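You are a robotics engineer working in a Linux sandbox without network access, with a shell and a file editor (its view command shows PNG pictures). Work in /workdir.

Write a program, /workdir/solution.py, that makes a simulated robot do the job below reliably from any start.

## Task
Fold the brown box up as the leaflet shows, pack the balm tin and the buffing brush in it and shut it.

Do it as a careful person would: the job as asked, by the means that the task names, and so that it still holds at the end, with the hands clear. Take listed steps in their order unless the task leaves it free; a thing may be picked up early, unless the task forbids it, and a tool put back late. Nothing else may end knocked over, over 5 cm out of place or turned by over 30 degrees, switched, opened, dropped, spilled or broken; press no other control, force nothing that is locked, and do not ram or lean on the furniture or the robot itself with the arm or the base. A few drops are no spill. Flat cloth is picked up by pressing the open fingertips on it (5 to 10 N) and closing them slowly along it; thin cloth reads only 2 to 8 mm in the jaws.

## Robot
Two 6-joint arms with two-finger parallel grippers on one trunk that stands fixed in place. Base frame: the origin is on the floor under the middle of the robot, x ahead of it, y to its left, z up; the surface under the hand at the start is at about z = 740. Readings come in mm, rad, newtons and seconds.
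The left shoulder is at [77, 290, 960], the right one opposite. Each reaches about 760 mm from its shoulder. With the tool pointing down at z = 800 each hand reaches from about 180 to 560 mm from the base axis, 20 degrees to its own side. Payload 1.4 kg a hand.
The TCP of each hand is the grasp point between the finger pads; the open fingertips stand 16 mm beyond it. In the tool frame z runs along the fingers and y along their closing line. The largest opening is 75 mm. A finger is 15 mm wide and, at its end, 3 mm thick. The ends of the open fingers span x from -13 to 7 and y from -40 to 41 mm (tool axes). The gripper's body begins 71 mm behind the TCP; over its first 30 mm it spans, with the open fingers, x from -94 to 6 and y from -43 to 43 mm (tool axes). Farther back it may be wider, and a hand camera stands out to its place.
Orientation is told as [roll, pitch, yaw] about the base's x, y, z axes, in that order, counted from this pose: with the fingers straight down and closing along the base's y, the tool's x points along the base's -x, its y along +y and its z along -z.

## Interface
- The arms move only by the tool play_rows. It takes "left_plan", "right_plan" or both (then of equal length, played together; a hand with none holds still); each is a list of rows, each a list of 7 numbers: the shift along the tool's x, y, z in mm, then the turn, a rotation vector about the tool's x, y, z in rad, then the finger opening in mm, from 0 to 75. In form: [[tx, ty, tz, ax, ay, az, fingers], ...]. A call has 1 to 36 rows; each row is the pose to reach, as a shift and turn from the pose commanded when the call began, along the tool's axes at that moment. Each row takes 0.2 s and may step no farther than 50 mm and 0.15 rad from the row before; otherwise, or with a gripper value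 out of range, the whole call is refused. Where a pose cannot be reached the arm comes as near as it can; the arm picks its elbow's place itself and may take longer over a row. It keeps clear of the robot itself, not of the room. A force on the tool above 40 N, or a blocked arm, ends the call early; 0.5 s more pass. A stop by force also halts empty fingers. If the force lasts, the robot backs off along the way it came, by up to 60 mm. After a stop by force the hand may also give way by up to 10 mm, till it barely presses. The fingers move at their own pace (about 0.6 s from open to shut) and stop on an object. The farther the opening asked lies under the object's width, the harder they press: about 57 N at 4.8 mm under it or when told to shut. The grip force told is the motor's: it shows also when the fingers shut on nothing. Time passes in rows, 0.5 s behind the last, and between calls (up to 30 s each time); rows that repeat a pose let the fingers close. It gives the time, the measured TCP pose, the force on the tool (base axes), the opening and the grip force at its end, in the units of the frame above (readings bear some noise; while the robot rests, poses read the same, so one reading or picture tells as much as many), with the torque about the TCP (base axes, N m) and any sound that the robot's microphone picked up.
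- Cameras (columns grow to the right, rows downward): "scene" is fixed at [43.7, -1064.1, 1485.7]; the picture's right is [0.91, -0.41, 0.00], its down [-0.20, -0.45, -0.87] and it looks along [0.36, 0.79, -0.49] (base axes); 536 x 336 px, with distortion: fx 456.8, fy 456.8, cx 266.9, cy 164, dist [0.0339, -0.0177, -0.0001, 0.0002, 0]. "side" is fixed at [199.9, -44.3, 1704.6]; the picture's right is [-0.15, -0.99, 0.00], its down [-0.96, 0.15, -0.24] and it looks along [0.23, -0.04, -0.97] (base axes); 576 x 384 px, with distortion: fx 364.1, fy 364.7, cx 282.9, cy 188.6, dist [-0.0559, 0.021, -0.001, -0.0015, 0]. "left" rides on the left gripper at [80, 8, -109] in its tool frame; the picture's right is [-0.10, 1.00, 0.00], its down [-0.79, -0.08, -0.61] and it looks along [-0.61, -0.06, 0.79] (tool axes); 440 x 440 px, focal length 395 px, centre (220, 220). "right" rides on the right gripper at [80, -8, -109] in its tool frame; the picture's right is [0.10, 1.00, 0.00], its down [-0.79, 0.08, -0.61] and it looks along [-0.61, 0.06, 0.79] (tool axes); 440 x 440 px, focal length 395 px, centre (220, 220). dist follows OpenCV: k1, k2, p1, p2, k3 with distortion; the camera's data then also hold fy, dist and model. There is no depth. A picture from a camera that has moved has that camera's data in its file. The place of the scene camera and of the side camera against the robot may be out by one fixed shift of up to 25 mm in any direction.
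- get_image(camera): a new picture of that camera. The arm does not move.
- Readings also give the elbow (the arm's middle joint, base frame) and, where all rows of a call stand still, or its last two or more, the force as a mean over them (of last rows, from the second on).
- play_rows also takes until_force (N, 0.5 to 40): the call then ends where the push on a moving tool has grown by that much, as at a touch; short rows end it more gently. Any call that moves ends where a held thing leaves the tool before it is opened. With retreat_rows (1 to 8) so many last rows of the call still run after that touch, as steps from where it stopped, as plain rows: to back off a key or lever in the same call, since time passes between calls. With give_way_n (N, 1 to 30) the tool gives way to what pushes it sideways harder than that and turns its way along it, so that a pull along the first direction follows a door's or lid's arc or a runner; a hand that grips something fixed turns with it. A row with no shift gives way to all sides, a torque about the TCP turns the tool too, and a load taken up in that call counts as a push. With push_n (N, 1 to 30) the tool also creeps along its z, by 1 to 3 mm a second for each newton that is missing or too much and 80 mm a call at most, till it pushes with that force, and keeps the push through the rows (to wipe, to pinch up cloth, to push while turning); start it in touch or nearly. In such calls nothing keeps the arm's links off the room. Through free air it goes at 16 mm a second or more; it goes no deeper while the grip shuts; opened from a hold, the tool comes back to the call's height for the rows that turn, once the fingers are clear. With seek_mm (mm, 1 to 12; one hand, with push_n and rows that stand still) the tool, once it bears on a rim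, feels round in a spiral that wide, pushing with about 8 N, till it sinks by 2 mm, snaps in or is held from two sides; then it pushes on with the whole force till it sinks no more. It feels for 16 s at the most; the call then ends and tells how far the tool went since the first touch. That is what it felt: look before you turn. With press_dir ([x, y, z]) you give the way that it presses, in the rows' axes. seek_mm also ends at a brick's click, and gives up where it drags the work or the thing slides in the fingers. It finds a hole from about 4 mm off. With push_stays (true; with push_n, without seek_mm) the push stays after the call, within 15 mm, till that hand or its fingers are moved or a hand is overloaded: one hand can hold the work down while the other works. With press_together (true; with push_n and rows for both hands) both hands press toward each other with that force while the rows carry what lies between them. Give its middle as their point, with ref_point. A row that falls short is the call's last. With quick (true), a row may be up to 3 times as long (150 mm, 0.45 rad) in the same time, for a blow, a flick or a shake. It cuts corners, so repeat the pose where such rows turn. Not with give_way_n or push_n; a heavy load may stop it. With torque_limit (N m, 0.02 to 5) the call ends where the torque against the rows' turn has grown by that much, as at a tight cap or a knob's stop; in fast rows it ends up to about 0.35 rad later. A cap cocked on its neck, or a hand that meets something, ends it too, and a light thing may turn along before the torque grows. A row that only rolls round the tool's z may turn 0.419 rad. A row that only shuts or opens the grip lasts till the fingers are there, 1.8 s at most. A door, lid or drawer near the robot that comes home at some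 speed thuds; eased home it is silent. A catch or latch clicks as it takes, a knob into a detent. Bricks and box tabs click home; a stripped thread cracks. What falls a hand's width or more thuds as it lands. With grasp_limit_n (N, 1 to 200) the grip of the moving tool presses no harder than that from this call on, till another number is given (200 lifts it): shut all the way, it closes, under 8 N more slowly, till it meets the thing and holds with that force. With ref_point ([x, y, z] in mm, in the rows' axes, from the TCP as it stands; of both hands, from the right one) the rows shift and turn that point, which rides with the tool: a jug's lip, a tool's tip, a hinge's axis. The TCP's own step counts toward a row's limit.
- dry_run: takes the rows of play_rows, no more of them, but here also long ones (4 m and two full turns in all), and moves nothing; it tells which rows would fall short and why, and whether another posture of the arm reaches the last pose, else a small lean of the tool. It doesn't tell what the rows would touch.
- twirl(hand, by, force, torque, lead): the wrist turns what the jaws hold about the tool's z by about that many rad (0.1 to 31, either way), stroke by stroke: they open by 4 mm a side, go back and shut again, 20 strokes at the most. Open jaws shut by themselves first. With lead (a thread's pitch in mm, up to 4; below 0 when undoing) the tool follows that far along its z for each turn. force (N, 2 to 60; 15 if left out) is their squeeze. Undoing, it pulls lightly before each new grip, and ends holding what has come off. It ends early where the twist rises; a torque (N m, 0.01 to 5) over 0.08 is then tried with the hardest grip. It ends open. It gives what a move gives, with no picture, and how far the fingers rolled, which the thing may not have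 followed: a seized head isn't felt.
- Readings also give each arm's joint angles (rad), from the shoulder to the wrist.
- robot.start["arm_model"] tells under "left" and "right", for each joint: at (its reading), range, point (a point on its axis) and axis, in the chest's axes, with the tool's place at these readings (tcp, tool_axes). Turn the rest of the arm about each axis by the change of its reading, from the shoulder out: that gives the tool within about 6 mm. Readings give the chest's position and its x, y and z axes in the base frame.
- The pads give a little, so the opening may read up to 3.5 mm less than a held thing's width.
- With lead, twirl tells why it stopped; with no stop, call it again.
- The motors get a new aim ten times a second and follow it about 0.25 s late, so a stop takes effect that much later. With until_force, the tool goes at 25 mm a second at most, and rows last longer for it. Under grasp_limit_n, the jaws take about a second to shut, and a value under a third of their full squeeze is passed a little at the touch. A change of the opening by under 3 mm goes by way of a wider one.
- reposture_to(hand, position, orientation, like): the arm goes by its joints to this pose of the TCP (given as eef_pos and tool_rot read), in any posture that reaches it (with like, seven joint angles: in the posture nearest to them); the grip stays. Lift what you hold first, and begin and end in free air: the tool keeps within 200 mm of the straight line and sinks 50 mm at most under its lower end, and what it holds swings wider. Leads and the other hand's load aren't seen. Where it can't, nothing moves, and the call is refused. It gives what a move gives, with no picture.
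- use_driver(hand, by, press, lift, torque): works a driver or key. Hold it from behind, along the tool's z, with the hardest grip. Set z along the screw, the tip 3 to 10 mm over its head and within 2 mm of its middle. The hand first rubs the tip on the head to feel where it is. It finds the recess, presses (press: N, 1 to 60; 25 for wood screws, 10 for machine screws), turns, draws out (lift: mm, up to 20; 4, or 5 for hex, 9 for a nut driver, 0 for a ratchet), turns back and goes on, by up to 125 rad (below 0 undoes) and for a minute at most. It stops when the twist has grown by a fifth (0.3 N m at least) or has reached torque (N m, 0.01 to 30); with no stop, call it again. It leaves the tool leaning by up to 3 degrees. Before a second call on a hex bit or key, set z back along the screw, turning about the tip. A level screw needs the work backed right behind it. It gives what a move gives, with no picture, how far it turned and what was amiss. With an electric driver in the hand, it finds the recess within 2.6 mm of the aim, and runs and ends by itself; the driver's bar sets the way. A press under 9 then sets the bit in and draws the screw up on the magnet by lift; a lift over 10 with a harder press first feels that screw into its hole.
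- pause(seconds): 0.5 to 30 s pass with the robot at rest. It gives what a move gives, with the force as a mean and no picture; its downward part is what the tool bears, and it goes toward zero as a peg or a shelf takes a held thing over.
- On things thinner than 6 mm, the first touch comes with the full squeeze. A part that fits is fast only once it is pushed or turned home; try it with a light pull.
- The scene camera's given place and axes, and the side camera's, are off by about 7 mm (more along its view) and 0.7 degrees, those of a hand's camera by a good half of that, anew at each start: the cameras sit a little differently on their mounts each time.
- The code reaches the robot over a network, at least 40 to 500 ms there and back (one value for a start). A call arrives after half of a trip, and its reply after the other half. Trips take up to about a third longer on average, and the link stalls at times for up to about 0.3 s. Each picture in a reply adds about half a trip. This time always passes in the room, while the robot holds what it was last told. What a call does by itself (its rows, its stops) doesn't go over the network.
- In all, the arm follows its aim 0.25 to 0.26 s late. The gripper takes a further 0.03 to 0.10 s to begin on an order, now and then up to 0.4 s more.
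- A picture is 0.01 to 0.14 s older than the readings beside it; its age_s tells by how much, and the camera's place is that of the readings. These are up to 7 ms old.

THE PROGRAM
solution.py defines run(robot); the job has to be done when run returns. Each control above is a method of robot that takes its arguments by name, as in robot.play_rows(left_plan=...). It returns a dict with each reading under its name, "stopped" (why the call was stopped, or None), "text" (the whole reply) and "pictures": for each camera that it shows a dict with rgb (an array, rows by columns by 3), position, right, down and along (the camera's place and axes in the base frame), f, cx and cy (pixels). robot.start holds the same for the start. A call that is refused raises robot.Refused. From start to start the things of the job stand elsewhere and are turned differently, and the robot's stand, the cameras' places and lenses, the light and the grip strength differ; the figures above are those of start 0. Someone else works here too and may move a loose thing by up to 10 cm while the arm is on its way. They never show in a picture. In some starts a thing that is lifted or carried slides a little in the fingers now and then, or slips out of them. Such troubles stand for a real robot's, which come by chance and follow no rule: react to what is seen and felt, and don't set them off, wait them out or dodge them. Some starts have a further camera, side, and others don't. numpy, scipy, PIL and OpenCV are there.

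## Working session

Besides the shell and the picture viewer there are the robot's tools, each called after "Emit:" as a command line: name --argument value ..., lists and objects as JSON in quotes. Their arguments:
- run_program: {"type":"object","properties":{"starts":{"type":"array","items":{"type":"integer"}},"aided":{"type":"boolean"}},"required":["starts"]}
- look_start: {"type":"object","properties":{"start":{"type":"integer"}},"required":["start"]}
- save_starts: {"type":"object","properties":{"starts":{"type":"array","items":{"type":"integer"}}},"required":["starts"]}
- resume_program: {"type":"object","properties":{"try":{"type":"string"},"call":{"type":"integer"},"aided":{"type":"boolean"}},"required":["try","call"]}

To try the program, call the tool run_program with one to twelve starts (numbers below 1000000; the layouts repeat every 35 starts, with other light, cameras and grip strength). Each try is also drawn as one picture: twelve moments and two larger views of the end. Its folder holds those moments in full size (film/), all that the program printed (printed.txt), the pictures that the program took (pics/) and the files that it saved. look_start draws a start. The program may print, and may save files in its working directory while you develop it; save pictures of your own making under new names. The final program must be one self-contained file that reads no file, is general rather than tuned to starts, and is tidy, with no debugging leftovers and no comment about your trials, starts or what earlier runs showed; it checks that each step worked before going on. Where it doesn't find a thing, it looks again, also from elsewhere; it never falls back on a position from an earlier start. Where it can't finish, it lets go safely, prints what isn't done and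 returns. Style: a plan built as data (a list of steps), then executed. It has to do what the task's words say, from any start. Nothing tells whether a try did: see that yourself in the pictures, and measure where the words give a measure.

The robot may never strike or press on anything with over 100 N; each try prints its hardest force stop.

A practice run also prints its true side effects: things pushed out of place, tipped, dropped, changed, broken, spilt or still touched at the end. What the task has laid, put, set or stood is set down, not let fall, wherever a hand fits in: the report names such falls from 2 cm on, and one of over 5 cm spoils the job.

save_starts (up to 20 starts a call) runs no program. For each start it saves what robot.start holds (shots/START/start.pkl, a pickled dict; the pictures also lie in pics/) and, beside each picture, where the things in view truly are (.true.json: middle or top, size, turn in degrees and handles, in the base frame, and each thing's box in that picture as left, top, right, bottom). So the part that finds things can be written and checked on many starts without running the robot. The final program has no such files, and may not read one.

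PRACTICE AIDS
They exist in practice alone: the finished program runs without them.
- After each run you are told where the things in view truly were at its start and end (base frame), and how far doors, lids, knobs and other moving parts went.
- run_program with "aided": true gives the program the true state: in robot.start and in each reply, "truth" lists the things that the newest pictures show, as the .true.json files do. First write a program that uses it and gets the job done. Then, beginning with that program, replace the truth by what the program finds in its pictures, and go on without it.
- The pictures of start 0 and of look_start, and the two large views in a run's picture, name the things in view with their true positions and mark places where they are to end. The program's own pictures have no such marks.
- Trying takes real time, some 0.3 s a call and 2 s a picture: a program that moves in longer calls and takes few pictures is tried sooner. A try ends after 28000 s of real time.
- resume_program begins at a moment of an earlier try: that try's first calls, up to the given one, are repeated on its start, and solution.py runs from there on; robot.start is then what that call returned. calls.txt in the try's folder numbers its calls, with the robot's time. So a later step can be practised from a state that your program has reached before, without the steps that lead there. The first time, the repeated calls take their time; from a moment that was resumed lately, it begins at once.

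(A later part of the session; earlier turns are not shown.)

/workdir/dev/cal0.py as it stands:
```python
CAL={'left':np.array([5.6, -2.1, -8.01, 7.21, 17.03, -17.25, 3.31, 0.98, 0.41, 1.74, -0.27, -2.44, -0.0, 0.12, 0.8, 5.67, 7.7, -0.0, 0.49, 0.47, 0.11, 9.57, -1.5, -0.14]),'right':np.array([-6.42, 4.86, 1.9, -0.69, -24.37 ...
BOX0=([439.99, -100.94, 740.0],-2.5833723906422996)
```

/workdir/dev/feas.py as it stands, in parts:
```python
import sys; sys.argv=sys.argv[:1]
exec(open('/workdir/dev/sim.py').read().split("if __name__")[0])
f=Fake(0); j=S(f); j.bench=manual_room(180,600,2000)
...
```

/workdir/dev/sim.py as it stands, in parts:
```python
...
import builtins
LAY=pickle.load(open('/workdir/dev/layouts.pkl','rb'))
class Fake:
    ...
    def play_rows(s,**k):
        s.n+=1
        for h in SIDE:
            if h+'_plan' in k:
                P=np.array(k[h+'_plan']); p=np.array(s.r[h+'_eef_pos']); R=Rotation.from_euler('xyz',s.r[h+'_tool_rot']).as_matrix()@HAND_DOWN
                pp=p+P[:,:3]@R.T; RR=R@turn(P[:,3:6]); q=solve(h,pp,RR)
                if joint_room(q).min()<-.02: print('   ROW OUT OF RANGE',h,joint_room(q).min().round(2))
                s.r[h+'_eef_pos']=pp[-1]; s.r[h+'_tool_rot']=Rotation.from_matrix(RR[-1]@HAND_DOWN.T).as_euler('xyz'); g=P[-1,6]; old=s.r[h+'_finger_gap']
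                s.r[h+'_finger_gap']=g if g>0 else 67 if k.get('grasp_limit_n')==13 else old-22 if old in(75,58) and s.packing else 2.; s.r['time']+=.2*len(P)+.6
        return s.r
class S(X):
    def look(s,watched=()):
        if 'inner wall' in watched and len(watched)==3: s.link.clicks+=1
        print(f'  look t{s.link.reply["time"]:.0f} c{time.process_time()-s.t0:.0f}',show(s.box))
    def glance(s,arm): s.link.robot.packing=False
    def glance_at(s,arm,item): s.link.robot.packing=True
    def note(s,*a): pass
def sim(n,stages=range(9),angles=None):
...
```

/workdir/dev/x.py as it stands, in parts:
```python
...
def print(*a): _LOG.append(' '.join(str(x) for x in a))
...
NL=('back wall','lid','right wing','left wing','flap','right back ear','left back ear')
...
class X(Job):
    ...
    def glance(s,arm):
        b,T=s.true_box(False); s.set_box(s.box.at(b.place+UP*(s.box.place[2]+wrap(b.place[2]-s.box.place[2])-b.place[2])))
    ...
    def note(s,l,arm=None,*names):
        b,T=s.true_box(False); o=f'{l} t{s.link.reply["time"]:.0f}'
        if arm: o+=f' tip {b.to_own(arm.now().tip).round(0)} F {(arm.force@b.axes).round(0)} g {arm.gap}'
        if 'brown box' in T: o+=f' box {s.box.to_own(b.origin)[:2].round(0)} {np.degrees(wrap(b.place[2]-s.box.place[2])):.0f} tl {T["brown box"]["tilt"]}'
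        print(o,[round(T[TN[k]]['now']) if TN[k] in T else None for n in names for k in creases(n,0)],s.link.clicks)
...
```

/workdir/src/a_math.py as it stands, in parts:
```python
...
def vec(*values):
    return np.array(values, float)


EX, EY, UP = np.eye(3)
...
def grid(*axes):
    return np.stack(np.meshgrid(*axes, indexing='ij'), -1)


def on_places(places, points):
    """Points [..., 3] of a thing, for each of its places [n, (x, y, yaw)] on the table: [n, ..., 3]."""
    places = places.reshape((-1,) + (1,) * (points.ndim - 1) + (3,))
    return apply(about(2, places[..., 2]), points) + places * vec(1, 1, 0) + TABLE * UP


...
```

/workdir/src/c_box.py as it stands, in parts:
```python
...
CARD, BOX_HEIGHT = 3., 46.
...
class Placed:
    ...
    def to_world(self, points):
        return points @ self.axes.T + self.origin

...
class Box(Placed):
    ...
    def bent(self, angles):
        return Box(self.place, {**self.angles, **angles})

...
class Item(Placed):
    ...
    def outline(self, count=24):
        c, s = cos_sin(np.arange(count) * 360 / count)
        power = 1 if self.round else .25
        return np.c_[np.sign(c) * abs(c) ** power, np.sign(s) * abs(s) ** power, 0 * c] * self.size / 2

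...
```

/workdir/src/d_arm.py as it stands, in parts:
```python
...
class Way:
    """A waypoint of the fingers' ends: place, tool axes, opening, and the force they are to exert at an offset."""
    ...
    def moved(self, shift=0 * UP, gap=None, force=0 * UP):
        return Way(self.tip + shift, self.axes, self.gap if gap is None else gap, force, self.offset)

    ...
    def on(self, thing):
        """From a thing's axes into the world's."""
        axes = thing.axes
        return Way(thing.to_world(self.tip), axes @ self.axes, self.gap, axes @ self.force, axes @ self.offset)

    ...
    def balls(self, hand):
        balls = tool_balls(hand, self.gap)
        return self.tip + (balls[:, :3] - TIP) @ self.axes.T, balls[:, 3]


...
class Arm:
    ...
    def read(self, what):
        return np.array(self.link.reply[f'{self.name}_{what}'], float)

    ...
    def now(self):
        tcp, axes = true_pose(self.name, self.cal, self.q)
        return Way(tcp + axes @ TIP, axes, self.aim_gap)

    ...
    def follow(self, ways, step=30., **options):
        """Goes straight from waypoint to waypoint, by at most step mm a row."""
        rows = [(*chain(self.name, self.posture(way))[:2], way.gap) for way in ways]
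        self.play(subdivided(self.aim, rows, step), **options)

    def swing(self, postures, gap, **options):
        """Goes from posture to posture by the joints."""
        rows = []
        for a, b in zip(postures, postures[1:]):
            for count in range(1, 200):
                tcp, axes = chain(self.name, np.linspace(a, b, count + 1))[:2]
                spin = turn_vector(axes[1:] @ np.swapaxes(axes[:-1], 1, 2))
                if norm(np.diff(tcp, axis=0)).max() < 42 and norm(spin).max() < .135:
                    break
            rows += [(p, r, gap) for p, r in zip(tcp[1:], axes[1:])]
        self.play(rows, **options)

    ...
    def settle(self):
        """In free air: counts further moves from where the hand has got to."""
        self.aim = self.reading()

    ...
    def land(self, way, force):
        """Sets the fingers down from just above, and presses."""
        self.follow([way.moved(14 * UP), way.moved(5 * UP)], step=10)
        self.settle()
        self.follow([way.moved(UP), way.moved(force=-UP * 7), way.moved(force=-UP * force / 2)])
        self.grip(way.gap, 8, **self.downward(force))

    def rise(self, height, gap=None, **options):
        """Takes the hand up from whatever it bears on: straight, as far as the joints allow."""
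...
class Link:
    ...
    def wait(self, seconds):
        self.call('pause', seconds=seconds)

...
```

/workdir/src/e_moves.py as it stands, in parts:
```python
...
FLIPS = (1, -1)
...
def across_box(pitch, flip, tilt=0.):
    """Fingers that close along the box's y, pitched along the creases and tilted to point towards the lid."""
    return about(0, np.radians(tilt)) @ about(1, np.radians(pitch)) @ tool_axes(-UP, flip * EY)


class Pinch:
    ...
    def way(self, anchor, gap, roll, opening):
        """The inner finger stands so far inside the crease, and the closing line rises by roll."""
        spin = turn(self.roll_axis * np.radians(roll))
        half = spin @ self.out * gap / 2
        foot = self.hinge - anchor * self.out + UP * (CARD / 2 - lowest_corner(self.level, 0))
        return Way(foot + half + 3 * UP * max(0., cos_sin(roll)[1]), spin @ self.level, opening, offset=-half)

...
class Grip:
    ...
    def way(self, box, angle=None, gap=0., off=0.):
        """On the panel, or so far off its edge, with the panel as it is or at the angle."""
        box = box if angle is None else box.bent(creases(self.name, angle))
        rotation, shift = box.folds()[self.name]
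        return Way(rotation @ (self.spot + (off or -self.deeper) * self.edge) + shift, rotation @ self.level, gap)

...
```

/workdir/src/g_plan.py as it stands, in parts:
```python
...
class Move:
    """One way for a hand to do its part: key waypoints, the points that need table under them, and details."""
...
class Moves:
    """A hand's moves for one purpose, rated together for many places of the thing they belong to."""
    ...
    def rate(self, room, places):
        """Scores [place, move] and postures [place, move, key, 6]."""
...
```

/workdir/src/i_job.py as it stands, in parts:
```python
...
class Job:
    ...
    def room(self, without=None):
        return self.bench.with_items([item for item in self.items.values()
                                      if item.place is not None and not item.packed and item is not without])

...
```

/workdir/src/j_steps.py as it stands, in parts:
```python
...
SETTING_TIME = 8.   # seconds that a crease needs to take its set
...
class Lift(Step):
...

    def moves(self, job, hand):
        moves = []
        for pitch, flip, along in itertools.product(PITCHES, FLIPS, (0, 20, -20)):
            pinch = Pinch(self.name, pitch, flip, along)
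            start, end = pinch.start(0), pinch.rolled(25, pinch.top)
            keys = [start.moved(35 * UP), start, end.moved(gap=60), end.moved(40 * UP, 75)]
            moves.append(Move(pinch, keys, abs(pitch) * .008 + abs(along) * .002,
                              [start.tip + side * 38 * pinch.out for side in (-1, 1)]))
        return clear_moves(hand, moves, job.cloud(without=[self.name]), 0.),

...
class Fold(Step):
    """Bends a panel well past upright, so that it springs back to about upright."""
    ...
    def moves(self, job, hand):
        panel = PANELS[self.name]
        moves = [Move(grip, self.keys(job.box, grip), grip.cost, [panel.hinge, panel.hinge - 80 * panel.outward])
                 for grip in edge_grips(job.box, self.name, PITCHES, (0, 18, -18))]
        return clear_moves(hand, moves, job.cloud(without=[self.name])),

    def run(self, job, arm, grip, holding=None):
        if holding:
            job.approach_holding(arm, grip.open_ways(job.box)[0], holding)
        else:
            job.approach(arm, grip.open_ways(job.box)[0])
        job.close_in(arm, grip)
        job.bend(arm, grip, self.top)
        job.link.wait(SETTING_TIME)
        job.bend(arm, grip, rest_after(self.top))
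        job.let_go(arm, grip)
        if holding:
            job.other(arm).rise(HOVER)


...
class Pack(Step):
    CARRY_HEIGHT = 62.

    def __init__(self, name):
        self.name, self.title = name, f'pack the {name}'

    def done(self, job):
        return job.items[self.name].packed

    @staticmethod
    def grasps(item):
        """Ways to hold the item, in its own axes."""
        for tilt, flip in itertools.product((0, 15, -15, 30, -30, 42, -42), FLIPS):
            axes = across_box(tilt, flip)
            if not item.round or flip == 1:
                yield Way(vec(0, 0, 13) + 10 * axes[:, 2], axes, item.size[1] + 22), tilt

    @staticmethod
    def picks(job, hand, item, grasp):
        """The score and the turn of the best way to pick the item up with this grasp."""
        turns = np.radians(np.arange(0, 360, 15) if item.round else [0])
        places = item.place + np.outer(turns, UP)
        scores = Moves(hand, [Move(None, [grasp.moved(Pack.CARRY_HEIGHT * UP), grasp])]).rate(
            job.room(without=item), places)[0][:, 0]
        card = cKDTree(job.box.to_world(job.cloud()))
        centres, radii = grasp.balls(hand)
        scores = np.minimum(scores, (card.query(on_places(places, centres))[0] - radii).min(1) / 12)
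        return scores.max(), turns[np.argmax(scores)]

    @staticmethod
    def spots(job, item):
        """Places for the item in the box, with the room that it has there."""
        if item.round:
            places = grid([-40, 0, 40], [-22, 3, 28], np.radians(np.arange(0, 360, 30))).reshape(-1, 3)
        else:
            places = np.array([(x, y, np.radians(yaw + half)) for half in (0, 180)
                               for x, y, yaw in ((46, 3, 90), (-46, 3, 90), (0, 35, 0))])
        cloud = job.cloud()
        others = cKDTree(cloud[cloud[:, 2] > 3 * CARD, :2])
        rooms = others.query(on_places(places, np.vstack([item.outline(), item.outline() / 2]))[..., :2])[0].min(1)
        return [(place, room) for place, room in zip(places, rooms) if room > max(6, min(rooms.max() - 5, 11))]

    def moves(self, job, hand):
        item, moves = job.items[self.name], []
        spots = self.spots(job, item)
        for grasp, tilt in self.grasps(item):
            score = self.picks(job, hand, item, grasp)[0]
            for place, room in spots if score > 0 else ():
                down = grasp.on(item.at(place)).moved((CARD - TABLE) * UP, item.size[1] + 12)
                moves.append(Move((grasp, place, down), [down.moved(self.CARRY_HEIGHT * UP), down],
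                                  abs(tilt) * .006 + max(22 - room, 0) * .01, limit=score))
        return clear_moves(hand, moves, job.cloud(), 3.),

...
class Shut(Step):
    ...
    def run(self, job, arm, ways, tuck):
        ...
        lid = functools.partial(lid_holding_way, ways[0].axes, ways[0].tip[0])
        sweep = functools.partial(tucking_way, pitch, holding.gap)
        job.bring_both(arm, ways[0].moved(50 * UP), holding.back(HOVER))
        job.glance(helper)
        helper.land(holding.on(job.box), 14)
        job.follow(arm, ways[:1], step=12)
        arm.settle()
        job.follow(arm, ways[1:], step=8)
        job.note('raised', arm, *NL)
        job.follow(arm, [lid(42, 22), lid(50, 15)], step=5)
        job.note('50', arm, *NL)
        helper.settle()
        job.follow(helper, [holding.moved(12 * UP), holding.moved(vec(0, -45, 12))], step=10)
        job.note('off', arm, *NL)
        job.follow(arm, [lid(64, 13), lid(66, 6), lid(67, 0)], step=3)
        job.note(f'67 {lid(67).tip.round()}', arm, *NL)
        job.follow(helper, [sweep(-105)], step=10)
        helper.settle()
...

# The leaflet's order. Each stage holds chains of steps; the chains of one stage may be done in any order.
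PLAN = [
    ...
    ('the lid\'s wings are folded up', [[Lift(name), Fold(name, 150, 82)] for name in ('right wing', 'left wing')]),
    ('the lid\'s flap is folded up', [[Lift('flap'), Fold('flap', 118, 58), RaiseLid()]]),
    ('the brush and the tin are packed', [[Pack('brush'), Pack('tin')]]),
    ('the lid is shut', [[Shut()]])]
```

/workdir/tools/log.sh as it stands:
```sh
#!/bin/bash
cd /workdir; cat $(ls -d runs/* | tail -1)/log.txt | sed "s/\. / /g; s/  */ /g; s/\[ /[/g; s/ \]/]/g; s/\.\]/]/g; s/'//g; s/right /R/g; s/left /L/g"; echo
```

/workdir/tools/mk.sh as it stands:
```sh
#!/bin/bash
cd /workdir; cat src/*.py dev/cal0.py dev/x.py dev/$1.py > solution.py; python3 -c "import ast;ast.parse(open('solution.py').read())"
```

```bash
cd /workdir; python3 - <<'E'
p='src/d_arm.py'; s=open(p).read()
s=s.replace('''    def swing(self''','''    def get_to(self, way, step=8., rounds=1):
        """Goes to a waypoint, and makes up for what friction or a light load leaves the hand short."""
        self.follow([way], step)
        extra = 0 * UP
        for _ in range(rounds):
            extra = np.clip(extra + way.tip - self.now().tip, -10, 10)
            self.follow([way.moved(extra)] * 2, step)

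    def swing(self''')
open(p,'w').write(s)
p='src/j_steps.py'; s=open(p).read()
a=s.index("        job.follow(arm, [lid(42, 22)"); b=s.index("        job.link.wait(SETTING_TIME)\n        job.note('pressed'")
s=s[:a]+'''        job.follow(arm, [lid(42, 22), lid(50, 15), lid(60, 12)], step=5)
        arm.get_to(lid(63, 8).on(job.box), 4)
        job.note(f'63 {lid(63, 8).tip.round()}', arm, *NL)
        arm.get_to(lid(64, 0).on(job.box), 4)
        job.note(f'64 {lid(64, 0).tip.round()}', arm, *NL)
        helper.settle()
        job.follow(helper, [holding.moved(8 * UP), holding.moved(vec(0, -40, 16)), sweep(-105).moved(12 * UP)], step=10)
        job.note('off', helper, *NL)
        helper.get_to(sweep(-88).on(job.box))
        job.note('before', helper, *NL)
        job.glance(helper)
        helper.get_to(sweep(-57).on(job.box), 5, 2)
        job.note('swept', helper, *NL)
        for angle, edge in ((72, -58), (78, -61), (85, -66)):
            arm.get_to(lid(angle).on(job.box), 3)
            job.note(f'lid {angle}', arm, *NL)
            helper.get_to(sweep(edge).on(job.box), 5)
            job.note(f'edge {edge}', helper, *NL)
        helper.settle()
        job.follow(helper, [sweep(-80), sweep(-80).moved(35 * UP), sweep(-38).moved(35 * UP)], step=10)
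        job.note('B up', helper, *NL)
        helper.land(sweep(-38).moved(-4 * UP).on(job.box), 14)
'''+s[b:]
open(p,'w').write(s)
E
tools/mk.sh e51
```

```text
(no output)
```

Emit:
resume_program --try "067_start0" --call 470 --aided true

```text
start 0: the program ran to its end; ended at 1151 s after 52 calls; force stops 0; side effects: kit box lid is still touched; picture: runs/069_start0/film.png
truly, at the start (base frame, mm): brown box middle [440.0, -101.0, 741.0], turned -148.0 degrees; balm tin middle [366.0, 123.0, 752.0], turned 37.0 degrees; brown box inside top [441.0, -103.0, 743.0], turned -148.0 degrees; buffing brush middle [637.0, 54.0, 754.0], turned 19.0 degrees; brown box right side middle [344.0, -161.0, 741.0], turned to 0.0 degrees (shut 90.0, open 0.0); brown box right front ear middle [294.0, -81.0, 741.0], turned to -0.0 degrees (shut 90.0, open 0.0); brown box inner wall middle [364.0, 19.0, 741.0], turned to 0.0 degrees (shut 90.0, open 0.0); brown box wall top middle [377.0, -1.0, 741.0], turned to -0.0 degrees (shut 90.0, open 0.0); brown box right back ear middle [394.0, -240.0, 741.0], turned to 0.0 degrees (shut 90.0, open 0.0); brown box front wall middle [391.0, -22.0, 741.0], turned to -0.0 degrees (shut 90.0, open 0.0); brown box left front ear middle [485.0, 39.0, 741.0], turned to -0.0 degrees (shut 90.0, open 0.0); brown box back wall middle [490.0, -180.0, 741.0], turned to -0.0 degrees (shut 90.0, open 0.0); brown box right lid wing middle [450.0, -312.0, 741.0], turned to 0.0 degrees (shut 90.0, open 0.0); brown box lid middle [536.0, -255.0, 741.0], turned to 0.0 degrees (shut 90.0, open 0.0); brown box left side middle [536.0, -41.0, 741.0], turned to 0.0 degrees (shut 90.0, open 0.0); brown box left back ear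 middle [585.0, -120.0, 741.0], turned to 0.0 degrees (shut 90.0, open 0.0)
truly, at the end (base frame, mm): brown box middle [428.0, -32.0, 741.0], turned 179.0 degrees; balm tin middle [366.0, 123.0, 752.0], turned 37.0 degrees; buffing brush middle [646.0, 60.0, 754.0], turned 23.0 degrees; brown box lid flap middle [429.0, 33.0, 832.0], turned to 29.1 degrees (shut 90.0, open 0.0); brown box lid middle [427.0, -46.0, 809.0], turned to 73.4 degrees (shut 90.0, open 0.0); brown box back wall middle [426.0, -106.0, 763.0], turned to 84.4 degrees (shut 90.0, open 0.0); brown box left lid wing middle [515.0, -39.0, 796.0], turned to 88.2 degrees (shut 90.0, open 0.0); brown box right lid wing middle [340.0, -35.0, 796.0], turned to 87.5 degrees (shut 90.0, open 0.0); brown box left side middle [519.0, -34.0, 763.0], turned to 88.7 degrees (shut 90.0, open 0.0); brown box right side middle [336.0, -30.0, 763.0], turned to 88.7 degrees (shut 90.0, open 0.0); box leaflet middle [818.0, -134.0, 873.0], turned -91.0 degrees
truly, parts that move: brown box right side turns from 90 (shut) to 0 (open) degrees: 0 at the start, 0 to 88.7 on the way, 88.7 at the end; brown box right front ear turns from 90 (shut) to 0 (open) degrees: -0 at the start, -0 to 90.9 on the way, 89.5 at the end; brown box inner wall turns from 90 (shut) to 0 (open) degrees: 0 at the start, 0 to 103.4 on the way, 99.2 at the end; brown box wall top turns from 90 (shut) to 0 (open) degrees: -0 at the start, -0 to 79.7 on the way, 79.7 at the end; brown box right back ear turns from 90 (shut) to 0 (open) degrees: 0 at the start, 0 to 95.2 on the way, 90.5 at the end; brown box front wall turns from 90 (shut) to 0 (open) degrees: -0 at the start, -0 to 90.6 on the way, 89.4 at the end; brown box left front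 ear turns from 90 (shut) to 0 (open) degrees: -0 at the start, -0 to -0 on the way, -0 at the end; brown box back wall turns from 90 (shut) to 0 (open) degrees: -0 at the start, -0 to 90.8 on the way, 84.4 at the end
```

```bash
cd /workdir; tools/log.sh
```

```text
 look t1048 c0 [469 -78] 166 88 88 | 90 90 94 94 | 90 75 103 | 29 -1 | 88 88 68 tl 0 ck 0
shut the lid Rscore [0.62 0.52] call 5
raised t1073 tip [-2 49 85] F [7 5 2] g 0.0 box [0 0] 0 tl 0 [91, 31, 88, 88, 68, 94, 94] 2
63 [0 51 54] t1078 tip [-2 47 53] F [-4 -2 3] g 74.9 box [0 0] 0 tl 0 [91, 63, 88, 88, 68, 95, 95] 2
64 [0 43 57] t1081 tip [-3 41 57] F [-6 2 5] g 75.0 box [0 0] 0 tl 0 [91, 63, 88, 88, 68, 95, 95] 2
off t1084 tip [-1 -113 47] F [9 -2 1] g 75.0 box [2 -3] 0 tl 0 [91, 63, 88, 88, 69, 95, 95] 2
before t1086 tip [-6 -90 42] F [9 -3 -0] g 75.0 box [2 -3] 0 tl 0 [91, 63, 88, 88, 69, 95, 95] 2
swept t1091 tip [3 -76 37] F [9 -7 -1] g 75.0 box [0 2] 0 tl 2 [91, 66, 88, 88, 82, 95, 95] 2
lid 72 t1094 tip [-1 41 49] F [-2 6 10] g 75.2 box [0 2] 0 tl 2 [91, 71, 88, 88, 83, 95, 95] 2
edge -58 t1096 tip [3 -78 34] F [2 -4 -2] g 75.0 box [0 0] 0 tl 1 [91, 74, 88, 88, 82, 95, 95] 2
lid 78 t1099 tip [-1 41 44] F [-2 5 9] g 75.0 box [0 0] 0 tl 1 [91, 74, 88, 88, 82, 95, 95] 2
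edge -61 t1102 tip [1 -78 37] F [10 -8 -2] g 75.0 box [0 -1] 0 tl 0 [91, 74, 88, 88, 81, 95, 95] 2
lid 85 t1104 tip [0 41 40] F [-2 7 17] g 75.2 box [0 -1] 0 tl 0 [90, 75, 88, 88, 80, 95, 95] 2
edge -66 t1108 tip [-0 -84 36] F [9 -8 -3] g 75.0 box [2 -3] 1 tl 0 [91, 79, 88, 88, 68, 95, 95] 2
B up t1110 tip [-9 -27 92] F [7 -3 -0] g 75.0 box [2 -4] 1 tl 0 [91, 82, 88, 88, 55, 95, 95] 2
pressed t1124 tip [-5 -32 48] F [-2 1 13] g 75.0 box [2 -4] 1 tl 0 [91, 87, 88, 88, 11, 95, 95] 2
A up t1126 tip [-5 -32 48] F [-1 -0 14] g 75.0 box [2 -4] 1 tl 0 [91, 87, 88, 88, 11, 95, 95] 2
 look t1128 c2 [428 -32] 179 89 89 | 90 90 90 91 | 89 80 99 | 84 74 | 88 88 29 tl 0 ck 2
once
 look t1150 c2 [428 -32] 179 89 89 | 90 90 90 91 | 89 80 99 | 84 73 | 88 88 29 tl 0 ck 2
```

```bash
cd /workdir; python3 - <<'E'
p='src/j_steps.py'; s=open(p).read()
s=s.replace('''        job.follow(helper, [holding.moved(8 * UP), holding.moved(vec(0, -40, 16)), sweep(-105).moved(12 * UP)], step=10)
        job.note('off', helper, *NL)
        helper.get_to(sweep(-88).on(job.box))
''','''        job.follow(helper, [holding.moved(15 * UP), holding.moved(vec(0, -40, 26)), sweep(-105).moved(20 * UP)], step=10)
        helper.settle()
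        job.note('off', helper, *NL)
        job.follow(helper, [sweep(-90)] * 2, step=8)
        helper.settle()
''')
open(p,'w').write(s)
E
tools/mk.sh e51
```

```text
(no output)
```

Emit:
resume_program --try "067_start0" --call 470 --aided true

```text
start 0: the program ran to its end; ended at 1150 s after 51 calls; force stops 0; side effects: none; picture: runs/070_start0/film.png
truly, at the start (base frame, mm): brown box middle [440.0, -101.0, 741.0], turned -148.0 degrees; balm tin middle [366.0, 123.0, 752.0], turned 37.0 degrees; brown box inside top [441.0, -103.0, 743.0], turned -148.0 degrees; buffing brush middle [637.0, 54.0, 754.0], turned 19.0 degrees; brown box right side middle [344.0, -161.0, 741.0], turned to 0.0 degrees (shut 90.0, open 0.0); brown box right front ear middle [294.0, -81.0, 741.0], turned to -0.0 degrees (shut 90.0, open 0.0); brown box inner wall middle [364.0, 19.0, 741.0], turned to 0.0 degrees (shut 90.0, open 0.0); brown box wall top middle [377.0, -1.0, 741.0], turned to -0.0 degrees (shut 90.0, open 0.0); brown box right back ear middle [394.0, -240.0, 741.0], turned to 0.0 degrees (shut 90.0, open 0.0); brown box front wall middle [391.0, -22.0, 741.0], turned to -0.0 degrees (shut 90.0, open 0.0); brown box left front ear middle [485.0, 39.0, 741.0], turned to -0.0 degrees (shut 90.0, open 0.0); brown box back wall middle [490.0, -180.0, 741.0], turned to -0.0 degrees (shut 90.0, open 0.0); brown box right lid wing middle [450.0, -312.0, 741.0], turned to 0.0 degrees (shut 90.0, open 0.0); brown box lid middle [536.0, -255.0, 741.0], turned to 0.0 degrees (shut 90.0, open 0.0); brown box left side middle [536.0, -41.0, 741.0], turned to 0.0 degrees (shut 90.0, open 0.0); brown box left back ear middle [585.0,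 -120.0, 741.0], turned to 0.0 degrees (shut 90.0, open 0.0)
truly, at the end (base frame, mm): balm tin middle [366.0, 123.0, 752.0], turned 37.0 degrees; brown box inside top [472.0, -79.0, 743.0], turned 166.0 degrees; buffing brush middle [646.0, 60.0, 754.0], turned 23.0 degrees; brown box lid middle [471.0, -84.0, 781.0], turned to 95.6 degrees (shut 90.0, open 0.0); brown box back wall middle [455.0, -148.0, 763.0], turned to 87.2 degrees (shut 90.0, open 0.0); brown box right front ear middle [426.0, 5.0, 763.0], turned to 89.5 degrees (shut 90.0, open 0.0); brown box wall top middle [489.0, -11.0, 785.0], turned to 79.3 degrees (shut 90.0, open 0.0); brown box inner wall middle [488.0, -14.0, 765.0], turned to 99.6 degrees (shut 90.0, open 0.0); brown box front wall middle [490.0, -7.0, 763.0], turned to 89.4 degrees (shut 90.0, open 0.0); brown box lid flap middle [487.0, -19.0, 761.0], turned to 84.0 degrees (shut 90.0, open 0.0); brown box right side middle [384.0, -55.0, 763.0], turned to 89.7 degrees (shut 90.0, open 0.0); brown box right lid wing middle [386.0, -61.0, 765.0], turned to 87.5 degrees (shut 90.0, open 0.0); brown box left side middle [561.0, -99.0, 763.0], turned to 89.7 degrees (shut 90.0, open 0.0); box leaflet middle [818.0, -134.0, 873.0], turned -91.0 degrees
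truly, parts that move: brown box right side turns from 90 (shut) to 0 (open) degrees: 0 at the start, 0 to 89.7 on the way, 89.7 at the end; brown box right front ear turns from 90 (shut) to 0 (open) degrees: -0 at the start, -0 to 90.9 on the way, 89.5 at the end; brown box inner wall turns from 90 (shut) to 0 (open) degrees: 0 at the start, 0 to 103.4 on the way, 99.6 at the end; brown box wall top turns from 90 (shut) to 0 (open) degrees: -0 at the start, -0 to 79.3 on the way, 79.3 at the end; brown box right back ear turns from 90 (shut) to 0 (open) degrees: 0 at the start, 0 to 95.1 on the way, 89.3 at the end; brown box front wall turns from 90 (shut) to 0 (open) degrees: -0 at the start, -0 to 90.7 on the way, 89.4 at the end; brown box left front ear turns from 90 (shut) to 0 (open) degrees: -0 at the start, -0 to -0 on the way, -0 at the end; brown box back wall turns from 90 (shut) to 0 (open) degrees: -0 at the start, -0 to 90.8 on the way, 87.2 at the end
```

```bash
cd /workdir; tools/log.sh
```

```text
 look t1048 c0 [469 -78] 166 88 88 | 90 90 94 94 | 90 75 103 | 29 -1 | 88 88 68 tl 0 ck 0
shut the lid Rscore [0.62 0.52] call 5
raised t1073 tip [-0 49 85] F [6 5 2] g 0.0 box [0 0] 0 tl 0 [91, 31, 88, 88, 68, 94, 94] 0
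63 [0 51 54] t1078 tip [-1 47 55] F [-0 1 4] g 74.8 box [-0 1] 0 tl 0 [91, 62, 88, 88, 68, 95, 95] 2
64 [0 43 57] t1081 tip [-1 41 57] F [-7 1 4] g 74.7 box [-0 1] 0 tl 0 [91, 63, 88, 88, 68, 95, 95] 2
off t1084 tip [-2 -111 56] F [7 -1 0] g 74.9 box [0 -1] 0 tl 0 [91, 64, 88, 88, 68, 95, 95] 2
before t1085 tip [4 -103 46] F [-6 1 0] g 74.9 box [0 -1] 0 tl 0 [91, 64, 88, 88, 68, 95, 95] 2
swept t1090 tip [-0 -59 51] F [11 -7 -2] g 74.9 box [1 -3] 0 tl 0 [91, 60, 88, 88, 105, 95, 95] 2
lid 72 t1093 tip [-0 43 51] F [-1 2 10] g 74.9 box [1 -5] 0 tl 0 [90, 64, 88, 88, 113, 95, 95] 2
edge -58 t1096 tip [-2 -59 49] F [-6 0 -3] g 74.9 box [1 -5] 0 tl 0 [89, 67, 88, 88, 109, 95, 95] 2
lid 78 t1098 tip [0 43 44] F [-1 3 10] g 74.9 box [1 -5] 0 tl 0 [90, 71, 88, 88, 108, 95, 95] 2
edge -61 t1101 tip [-1 -64 52] F [4 -3 -2] g 74.9 box [1 -5] 0 tl 0 [89, 77, 88, 88, 102, 95, 95] 2
lid 85 t1103 tip [-0 43 32] F [0 2 4] g 74.6 box [1 -3] 1 tl 0 [87, 87, 88, 88, 90, 93, 93] 2
edge -66 t1106 tip [-7 -67 56] F [8 -3 0] g 74.9 box [1 -3] 1 tl 0 [87, 88, 88, 88, 90, 92, 92] 2
B up t1108 tip [4 -41 77] F [6 -3 1] g 74.9 box [1 -3] 1 tl 0 [87, 88, 88, 88, 90, 91, 91] 2
pressed t1122 tip [3 -44 37] F [-0 -2 16] g 74.9 box [-3 -1] 0 tl 0 [87, 96, 88, 88, 84, 89, 89] 2
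A up t1124 tip [3 -44 37] F [0 -2 17] g 74.9 box [-3 -1] 0 tl 0 [87, 96, 88, 88, 84, 89, 89] 2
 look t1127 c1 [473 -77] 166 90 90 | 90 90 89 89 | 89 79 100 | 87 96 | 88 88 84 tl 0 ck 2
once
 look t1149 c1 [473 -77] 166 90 90 | 90 90 89 89 | 89 79 100 | 87 96 | 88 88 84 tl None ck 2
```

```bash
cd /workdir; python3 - <<'E'
p='src/j_steps.py'; s=open(p).read()
a=s.index("        job.note('raised'"); b=s.index("# The leaflet's order")
s=s[:a]+'''        job.follow(arm, [lid(42, 22), lid(50, 15), lid(60, 12), lid(63, 8)], step=5)
        arm.get_to(lid(64).on(job.box), 4)
        helper.settle()
        job.follow(helper, [holding.moved(15 * UP), holding.moved(vec(0, -40, 26)), sweep(-105).moved(20 * UP)], 10)
        helper.settle()
        job.follow(helper, [sweep(-88).moved(5 * UP)] * 2, step=8)
        helper.settle()
        job.glance(helper)
        helper.get_to(sweep(-57).on(job.box), 5, 2)
        for angle, edge in ((72, -58), (78, -61), (85, -66)):
            arm.get_to(lid(angle).on(job.box), 3)
            helper.get_to(sweep(edge).on(job.box), 5)
        job.follow(helper, [sweep(-76), sweep(-76).moved(30 * UP), sweep(-45).moved(30 * UP)], step=10)
        helper.settle()
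        helper.get_to(sweep(-45).moved(-7 * UP).on(job.box), 5, 2)
        job.link.wait(SETTING_TIME)
        arm.rise(70)
        helper.rise(70)
        job.box = job.box.bent(self.SHUT)


'''+s[b:]
s=s.replace("Fold('flap', 118, 58)","Fold('flap', 115, 58)")
open(p,'w').write(s)
import pickle,numpy as np
L=pickle.load(open('dev/layouts.pkl','rb'))
for n,(xe,yl,c,yaw,tin,br,by) in L.items():
    d=np.array(br[:2])-(60,300); h=np.degrees(np.arctan2(d[1],d[0])); t=np.array(tin[:2])-(60,300)
    print(n,'xe',round(xe),'yl',round(yl),'box',np.round(c[:2]),round(yaw),'tin',np.round(tin[:2]),round(np.hypot(*t)),'brush',np.round(br[:2]),'r',round(np.hypot(*d)),'rel',round((by-h+90)%180-90))
E
```

```text
0 xe 304 yl 176 box [ 440. -101.] -148 tin [366. 123.] 354 brush [637.  54.] r 627 rel 42
1 xe 208 yl 96 box [ 412. -324.] -2 tin [268. -36.] 395 brush [490.  17.] r 515 rel 64
2 xe 280 yl 92 box [ 524. -291.] 158 tin [473. -17.] 521 brush [595.  -9.] r 618 rel 70
3 xe 244 yl 224 box [431. -93.] 144 tin [441. 124.] 420 brush [564. 168.] r 521 rel -56
4 xe 244 yl 100 box [ 402. -195.] 145 tin [452.  48.] 466 brush [592. -42.] r 632 rel 4
5 xe 252 yl 204 box [ 420. -127.] -150 tin [437. 128.] 414 brush [557.  97.] r 537 rel 69
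6 xe 292 yl 72 box [ 479. -288.] -173 tin [361. -30.] 447 brush [479. -36.] r 537 rel 73
7 xe 272 yl 132 box [ 473. -292.] 154 tin [518.  70.] 513 brush [557. -80.] r 626 rel -7
8 xe 260 yl 208 box [398. -85.] 145 tin [328. 111.] 328 brush [579.  92.] r 559 rel 38
9 xe 344 yl 248 box [475. -56.] 161 tin [467. 187.] 422 brush [631. 161.] r 588 rel -53
10 xe 348 yl 100 box [ 506. -308.] -156 tin [487. -28.] 538 brush [607. -11.] r 629 rel -9
11 xe 244 yl 216 box [ 466. -161.] 176 tin [588.  85.] 570 brush [467. 132.] r 440 rel 73
12 xe 240 yl 184 box [ 533. -150.] 125 tin [343. 113.] 339 brush [496.  96.] r 481 rel 86
13 xe 312 yl 188 box [ 468. -138.] -169 tin [693. 111.] 661 brush [543.  93.] r 525 rel 14
14 xe 264 yl 132 box [ 411. -161.] 147 tin [370.  50.] 398 brush [640.  42.] r 635 rel 37
15 xe 356 yl 184 box [ 518. -192.] -4 tin [422. 124.] 403 brush [716.  70.] r 695 rel -8
16 xe 296 yl 156 box [ 477. -265.] -149 tin [621. -57.] 665 brush [483.  68.] r 482 rel -75
17 xe 244 yl 232 box [ 460. -143.] -164 tin [312. 211.] 267 brush [416.  74.] r 422 rel 25
18 xe 180 yl 80 box [ 383. -266.] 152 tin [263.  -5.] 366 brush [382.  25.] r 423 rel -22
19 xe 208 yl 296 box [322. -53.] -165 tin [333. 213.] 287 brush [494. 198.] r 446 rel 68
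20 xe 344 yl 204 box [ 527. -208.] 150 tin [426.  -7.] 478 brush [651. 103.] r 623 rel 25
21 xe 364 yl 156 box [ 491. -242.] -26 tin [419.  46.] 440 brush [556.  95.] r 537 rel -39
22 xe 200 yl 184 box [ 346. -163.] -157 tin [261.  89.] 291 brush [382.  73.] r 394 rel -5
23 xe 244 yl 308 box [363. -75.] -177 tin [330. 222.] 281 brush [536. 161.] r 496 rel 44
24 xe 356 yl 152 box [ 487. -137.] 158 tin [466.  91.] 457 brush [603.  75.] r 588 rel -21
25 xe 284 yl 240 box [ 528. -194.] 143 tin [396. 131.] 376 brush [603.  63.] r 592 rel 30
26 xe 184 yl 596 box [507. 288.] -140 tin [280. 276.] 221 brush [532. 524.] r 522 rel -17
27 xe 252 yl 140 box [ 424. -321.] 10 tin [308.  63.] 343 brush [290. -53.] r 421 rel -61
28 xe 236 yl 88 box [ 418. -280.] 171 tin [530.  25.] 545 brush [441.   4.] r 482 rel -75
29 xe 336 yl 164 box [ 488. -268.] -7 tin [440.  83.] 438 brush [605.  86.] r 586 rel -54
30 xe 192 yl 188 box [ 374. -250.] 10 tin [374. 144.] 351 brush [567.  47.] r 567 rel -10
31 xe 260 yl 180 box [ 422. -185.] -177 tin [359.  41.] 396 brush [312. 149.] r 294 rel 18
32 xe 196 yl 152 box [ 326. -186.] -161 tin [402.  74.] 410 brush [574. -15.] r 603 rel 29
33 xe 232 yl 144 box [ 410. -238.] -171 tin [324.  51.] 363 brush [578. -16.] r 607 rel 43
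34 xe 284 yl 148 box [ 495. -293.] -27 tin [361.  -4.] 428 brush [494.  59.] r 496 rel -67
```

```bash
cd /workdir; ls shots/0 shots/0/pics; python3 - <<'E'
import json,cv2,numpy as np,glob
tiles=[]
for n in range(35):
    for cam in ('left','scene','side'):
        f=glob.glob(f'shots/{n}/pics/*{cam}.png')[0]; T=json.load(open(f.replace('.png','.true.json')))
        T=T if isinstance(T,list) else T.get('things',T)
        for t in T:
            if t['name'] in('buffing brush','balm tin'):
                b=t['box']; w=max(b[2]-b[0],b[3]-b[1]); tiles.append((t['name'],cam,w,n,f,b))
print(t)
out=[]
for name in('buffing brush','balm tin'):
  for cam,k in(('left',8),('scene',8),('side',8)):
    row=[]
    for _,_,w,n,f,b in sorted([t for t in tiles if t[0]==name and t[1]==cam],key=lambda t:-t[2] if cam=='left' else t[3]*7%35)[:k]:
        im=cv2.imread(f); c=((b[0]+b[2])/2,(b[1]+b[3])/2); s=int(w*1.3)+6
        row.append(cv2.resize(cv2.getRectSubPix(im,(s,s),c),(150,150),interpolation=cv2.INTER_CUBIC))
    row+=[np.zeros((150,150,3),np.uint8)]*(8-len(row)); out.append(np.hstack(row))
cv2.imwrite('v/items.png',np.vstack(out))
E
```

```text
shots/0:
pics
start.pkl

shots/0/pics:
000_left.json
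000_left.png
000_left.true.json
000_right.json
000_right.png
000_right.true.json
000_scene.json
000_scene.png
000_scene.true.json
000_side.json
000_side.png
000_side.true.jsonTraceback (most recent call last):
  File "<stdin>", line 9, in <module>
KeyError: 'box'
```

View /workdir/v/items.png

```text
The path /workdir/v/items.png does not exist. Please provide a valid path.
```

```bash
cd /workdir; python3 - <<'E'
import json,cv2,numpy as np,glob
tiles=[]
for n in range(35):
    for cam in ('left','scene','side'):
        f=glob.glob(f'shots/{n}/pics/*{cam}.png')[0]; T=json.load(open(f.replace('.png','.true.json')))
        T=T if isinstance(T,list) else T.get('things',T)
        for t in T:
            if t['name'] in('buffing brush','balm tin'):
                k=[k for k in t if 'box' in k or 'pic' in k][0]; b=t[k]; w=max(b[2]-b[0],b[3]-b[1]); tiles.append((t['name'],cam,w,n,f,b)); last=t
print(last)
out=[]
for name in('buffing brush','balm tin'):
  for cam,k in(('left',8),('scene',8),('side',8)):
    row=[]
    for _,_,w,n,f,b in sorted([t for t in tiles if t[0]==name and t[1]==cam],key=lambda t:-t[2] if cam=='left' else t[3]*8%35)[:k]:
        im=cv2.imread(f); c=((b[0]+b[2])/2,(b[1]+b[3])/2); s=int(w*1.3)+6
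        row.append(cv2.resize(cv2.getRectSubPix(im,(s,s),c),(150,150),interpolation=cv2.INTER_CUBIC))
    row+=[np.zeros((150,150,3),np.uint8)]*(8-len(row)); out.append(np.hstack(row))
cv2.imwrite('v/items.png',np.vstack(out))
E
```

```text
Traceback (most recent call last):
  File "<stdin>", line 9, in <module>
IndexError: list index out of range
```

View /workdir/v/items.png

```text
The path /workdir/v/items.png does not exist. Please provide a valid path.
```

```bash
cd /workdir; python3 -c "
import json
for c in ('side','left'):
  for t in json.load(open(f'shots/1/pics/000_{c}.true.json')):
    if 'brown box ' not in t['name']: print(c,t)
" | cut -c1-420
```

```text
Traceback (most recent call last):
  File "<string>", line 5, in <module>
    if 'brown box ' not in t['name']: print(c,t)
                           ~^^^^^^^^
TypeError: string indices must be integers, not 'str'
```

```bash
cd /workdir; python3 -c "
import json
for c in ('side','left'):
  J=json.load(open(f'shots/1/pics/000_{c}.true.json')); print(list(J))
  for t in J['things']:
    if 'brown box ' not in t['name']: print(c,t)
" | cut -c1-420
```

```text
['time_s', 'things']
side {'name': 'brown box', 'centre': [412.0, -324.0, 741.0], 'size': [183.0, 143.0, 3.0], 'yaw': -2.0, 'tilt': 0, 'foot_top_z': [740.0, 743.0], 'box': [213, 213, 265, 272]}
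side {'name': 'balm tin', 'centre': [268.0, -36.0, 752.0], 'size': [53.0, 53.0, 25.0], 'yaw': -130.0, 'tilt': 0, 'foot_top_z': [740.0, 765.0], 'box': [277, 169, 290, 183]}
side {'name': 'buffing brush', 'centre': [490.0, 17.0, 754.0], 'size': [104.0, 36.0, 29.0], 'yaw': -149.0, 'tilt': 0, 'foot_top_z': [740.0, 769.0], 'box': [310, 207, 336, 226]}
['time_s', 'things']
left {'name': 'brown box', 'centre': [412.0, -324.0, 741.0], 'size': [183.0, 143.0, 3.0], 'yaw': -2.0, 'tilt': 0, 'foot_top_z': [740.0, 743.0]}
left {'name': 'balm tin', 'centre': [268.0, -36.0, 752.0], 'size': [53.0, 53.0, 25.0], 'yaw': -130.0, 'tilt': 0, 'foot_top_z': [740.0, 765.0]}
left {'name': 'buffing brush', 'centre': [490.0, 17.0, 754.0], 'size': [104.0, 36.0, 29.0], 'yaw': -149.0, 'tilt': 0, 'foot_top_z': [740.0, 769.0]}
```

```bash
cd /workdir; python3 - <<'E'
import json,cv2,numpy as np,glob
tiles=[]
for n in range(35):
    for cam in ('left','scene','side'):
        f=glob.glob(f'shots/{n}/pics/*{cam}.png')[0]
        for t in json.load(open(f.replace('.png','.true.json')))['things']:
            if t['name'] in('buffing brush','balm tin') and 'box' in t:
                b=t['box']; w=max(b[2]-b[0],b[3]-b[1]); tiles.append((t['name'],cam,w,n,f,b))
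out=[]
for name in('buffing brush','balm tin'):
  for cam,k in(('left',8),('scene',8),('side',8)):
    row=[]; print(name,cam,len([t for t in tiles if t[0]==name and t[1]==cam]))
    for _,_,w,n,f,b in sorted([t for t in tiles if t[0]==name and t[1]==cam],key=lambda t:-t[2] if cam=='left' else t[3]*8%35)[:k]:
        im=cv2.imread(f); c=((b[0]+b[2])/2,(b[1]+b[3])/2); s=int(w*1.3)+6
        row.append(cv2.resize(cv2.getRectSubPix(im,(s,s),c),(150,150),interpolation=cv2.INTER_CUBIC))
    row+=[np.zeros((150,150,3),np.uint8)]*(8-len(row)); out.append(np.hstack(row))
cv2.imwrite('v/items.png',np.vstack(out))
E
```

```text
buffing brush left 14
buffing brush scene 34
buffing brush side 34
balm tin left 11
balm tin scene 33
balm tin side 35
```

View /workdir/v/items.png

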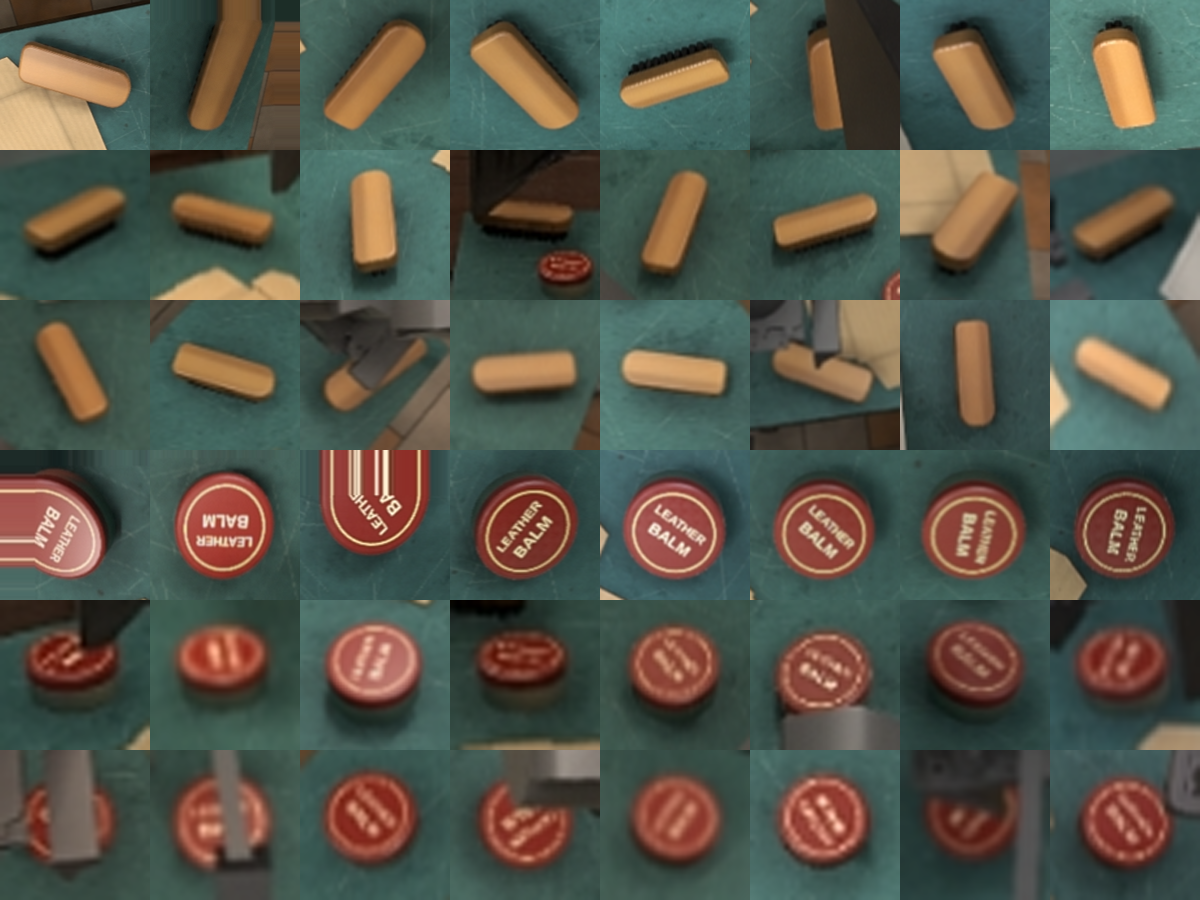

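```bash
cd /workdir; python3 - <<'E'
p='src/j_steps.py'; s=open(p).read()
a=s.index("    @staticmethod\n    def grasps"); b=s.index("    def moves(self, job, hand):\n        item, moves")
s=s[:a]+'''    @staticmethod
    def grasps(item):
        """Ways to hold the item, in its own axes."""
        for tilt, flip in itertools.product((0, 15, -15, 30, -30, 42, -42, 54, -54), FLIPS):
            axes = across_box(tilt, flip)
            if not item.round or flip == 1:
                yield Way(vec(0, 0, 19) + 10 * axes[:, 2], axes, 75.), tilt

    @staticmethod
    def picks(job, hand, item, grasp):
        """The score and the turn of the best way to pick the item up. A block turns into line as the fingers shut."""
        turns = np.arange(0, 360, 15) if item.round else vec(0, 12, -12, 24, -24, 34, -34)
        places = item.place + np.outer(np.radians(turns), UP)
        scores = Moves(hand, [Move(None, [grasp.moved(Pack.CARRY_HEIGHT * UP), grasp])]).rate(
            job.room(without=item), places)[0][:, 0]
        card = job.box.to_world(job.cloud())
        centres, radii = grasp.balls(hand)
        scores = np.minimum(scores, (cKDTree(card).query(on_places(places, centres))[0] - radii).min(1) / 12)
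        best = np.argmax(scores - (0 if item.round else .008 * abs(turns)))
        return scores[best], np.radians(turns[best])

    @staticmethod
    def spots(job, item):
        """Places for the item in the box, with the room that it has there."""
        if item.round:
            places = grid([-36, 36], [-20, -6, 8], np.radians(np.arange(0, 360, 30))).reshape(-1, 3)
        else:
            places = np.array([(x, y, np.radians(yaw + half)) for half in (0, 180) for x, y, yaw in (
                (44, 4, 90), (-44, 4, 90), (38, 4, 75), (-38, 4, 75), (38, 4, 105), (-38, 4, 105), (0, 37, 0))])
        cloud = job.cloud()
        others = cKDTree(cloud[cloud[:, 2] > 3 * CARD, :2])
        rooms = others.query(on_places(places, np.vstack([item.outline(), item.outline() / 2]))[..., :2])[0].min(1)
        return [(place, room) for place, room in zip(places, rooms) if room > 7]

'''+s[b:]
s=s.replace("""('the brush and the tin are packed', [[Pack('brush'), Pack('tin')]])""","""('the tin and the brush are packed', [[Pack('tin'), Pack('brush')]])""")
s=s.replace("abs(tilt) * .006 + max(22 - room, 0) * .01","abs(tilt) * .005 + max(15 - room, 0) * .02")
open(p,'w').write(s)
p='dev/sim.py'; s=open(p).read()
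s=s.replace("old-22 if old in(75,58) and s.packing else 2.","s.packing or 2.").replace("s.link.robot.packing=True","s.link.robot.packing=item.size[1]")
s=s.replace("    def glance(s,arm): s.link.robot.packing=False","    def glance(s,arm): pass")
s=s.replace("        if 'inner wall' in watched and","        s.link.robot.packing=False\n        if 'inner wall' in watched and")
open(p,'w').write(s)
E
tools/mk.sh e51; export OMP_NUM_THREADS=1 OPENBLAS_NUM_THREADS=1; time (timeout 560 python3 dev/sim.py 0 2 4 6 8 10 12 14 16 > /tmp/s1.txt 2>&1 & timeout 560 python3 dev/sim.py 1 3 5 7 9 11 13 15 17 > /tmp/s2.txt 2>&1; wait); cat /tmp/s1.txt /tmp/s2.txt | cut -c1-330
```

```text
0 ok slides 6 troubles [] calls 294 cpu 63
2 ok slides 9 troubles [] calls 310 cpu 70
4 it did not manage to fold the right front ear slides 1 troubles ['While about to fold the right front ear: there is no place on the table from which to fold the right front ear.', 'While about to fold the right front ear: there is no place on the table from which to fold the right front ear.', 'While about to fold the right fr
6 it did not manage to roll the front wall over slides 2 troubles ['While about to roll the front wall over: there is no place on the table from which to roll the front wall over.', 'While about to roll the front wall over: there is no place on the table from which to roll the front wall over.', 'While about to roll the front wa
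8 ok slides 6 troubles [] calls 288 cpu 67
10 it did not manage to roll the front wall over slides 3 troubles ['While about to roll the front wall over: there is no place on the table from which to roll the front wall over.', 'While about to roll the front wall over: there is no place on the table from which to roll the front wall over.', 'While about to roll the front w
12 it did not manage to fold the right front ear slides 2 troubles ['While about to fold the right front ear: there is no place on the table from which to fold the right front ear.', 'While about to fold the right front ear: there is no place on the table from which to fold the right front ear.', 'While about to fold the right f
1 it did not manage to fold the right side slides 1 troubles ['While about to fold the right side: there is no place on the table from which to fold the right side.', 'While about to fold the right side: there is no place on the table from which to fold the right side.', 'While about to fold the right side: there is no place on 
3 ok slides 7 troubles [] calls 303 cpu 62
5 ok slides 6 troubles [] calls 296 cpu 65
7 ok slides 6 troubles [] calls 286 cpu 61
9 it did not manage to lift the right side off the table slides 0 troubles ['While about to lift the right side off the table: there is no place on the table from which to lift the right side off the table.', 'While about to lift the right side off the table: there is no place on the table from which to lift the right side off t
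11 ok slides 6 troubles [] calls 285 cpu 66
13 it did not manage to pack the tin slides 5 troubles ['While about to pack the tin: there is no place on the table from which to pack the tin.', 'While about to pack the tin: there is no place on the table from which to pack the tin.', 'While about to pack the tin: there is no place on the table from which to pack the tin.'] c
15 ok slides 6 troubles ['While about to pack the brush: there is no place on the table from which to pack the brush.', 'While about to pack the brush: there is no place on the table from which to pack the brush.'] calls 289 cpu 52
17 ok slides 7 troubles [] calls 297 cpu 51
real	9m20.028s
user	14m42.324s
sys	1m28.610s
```

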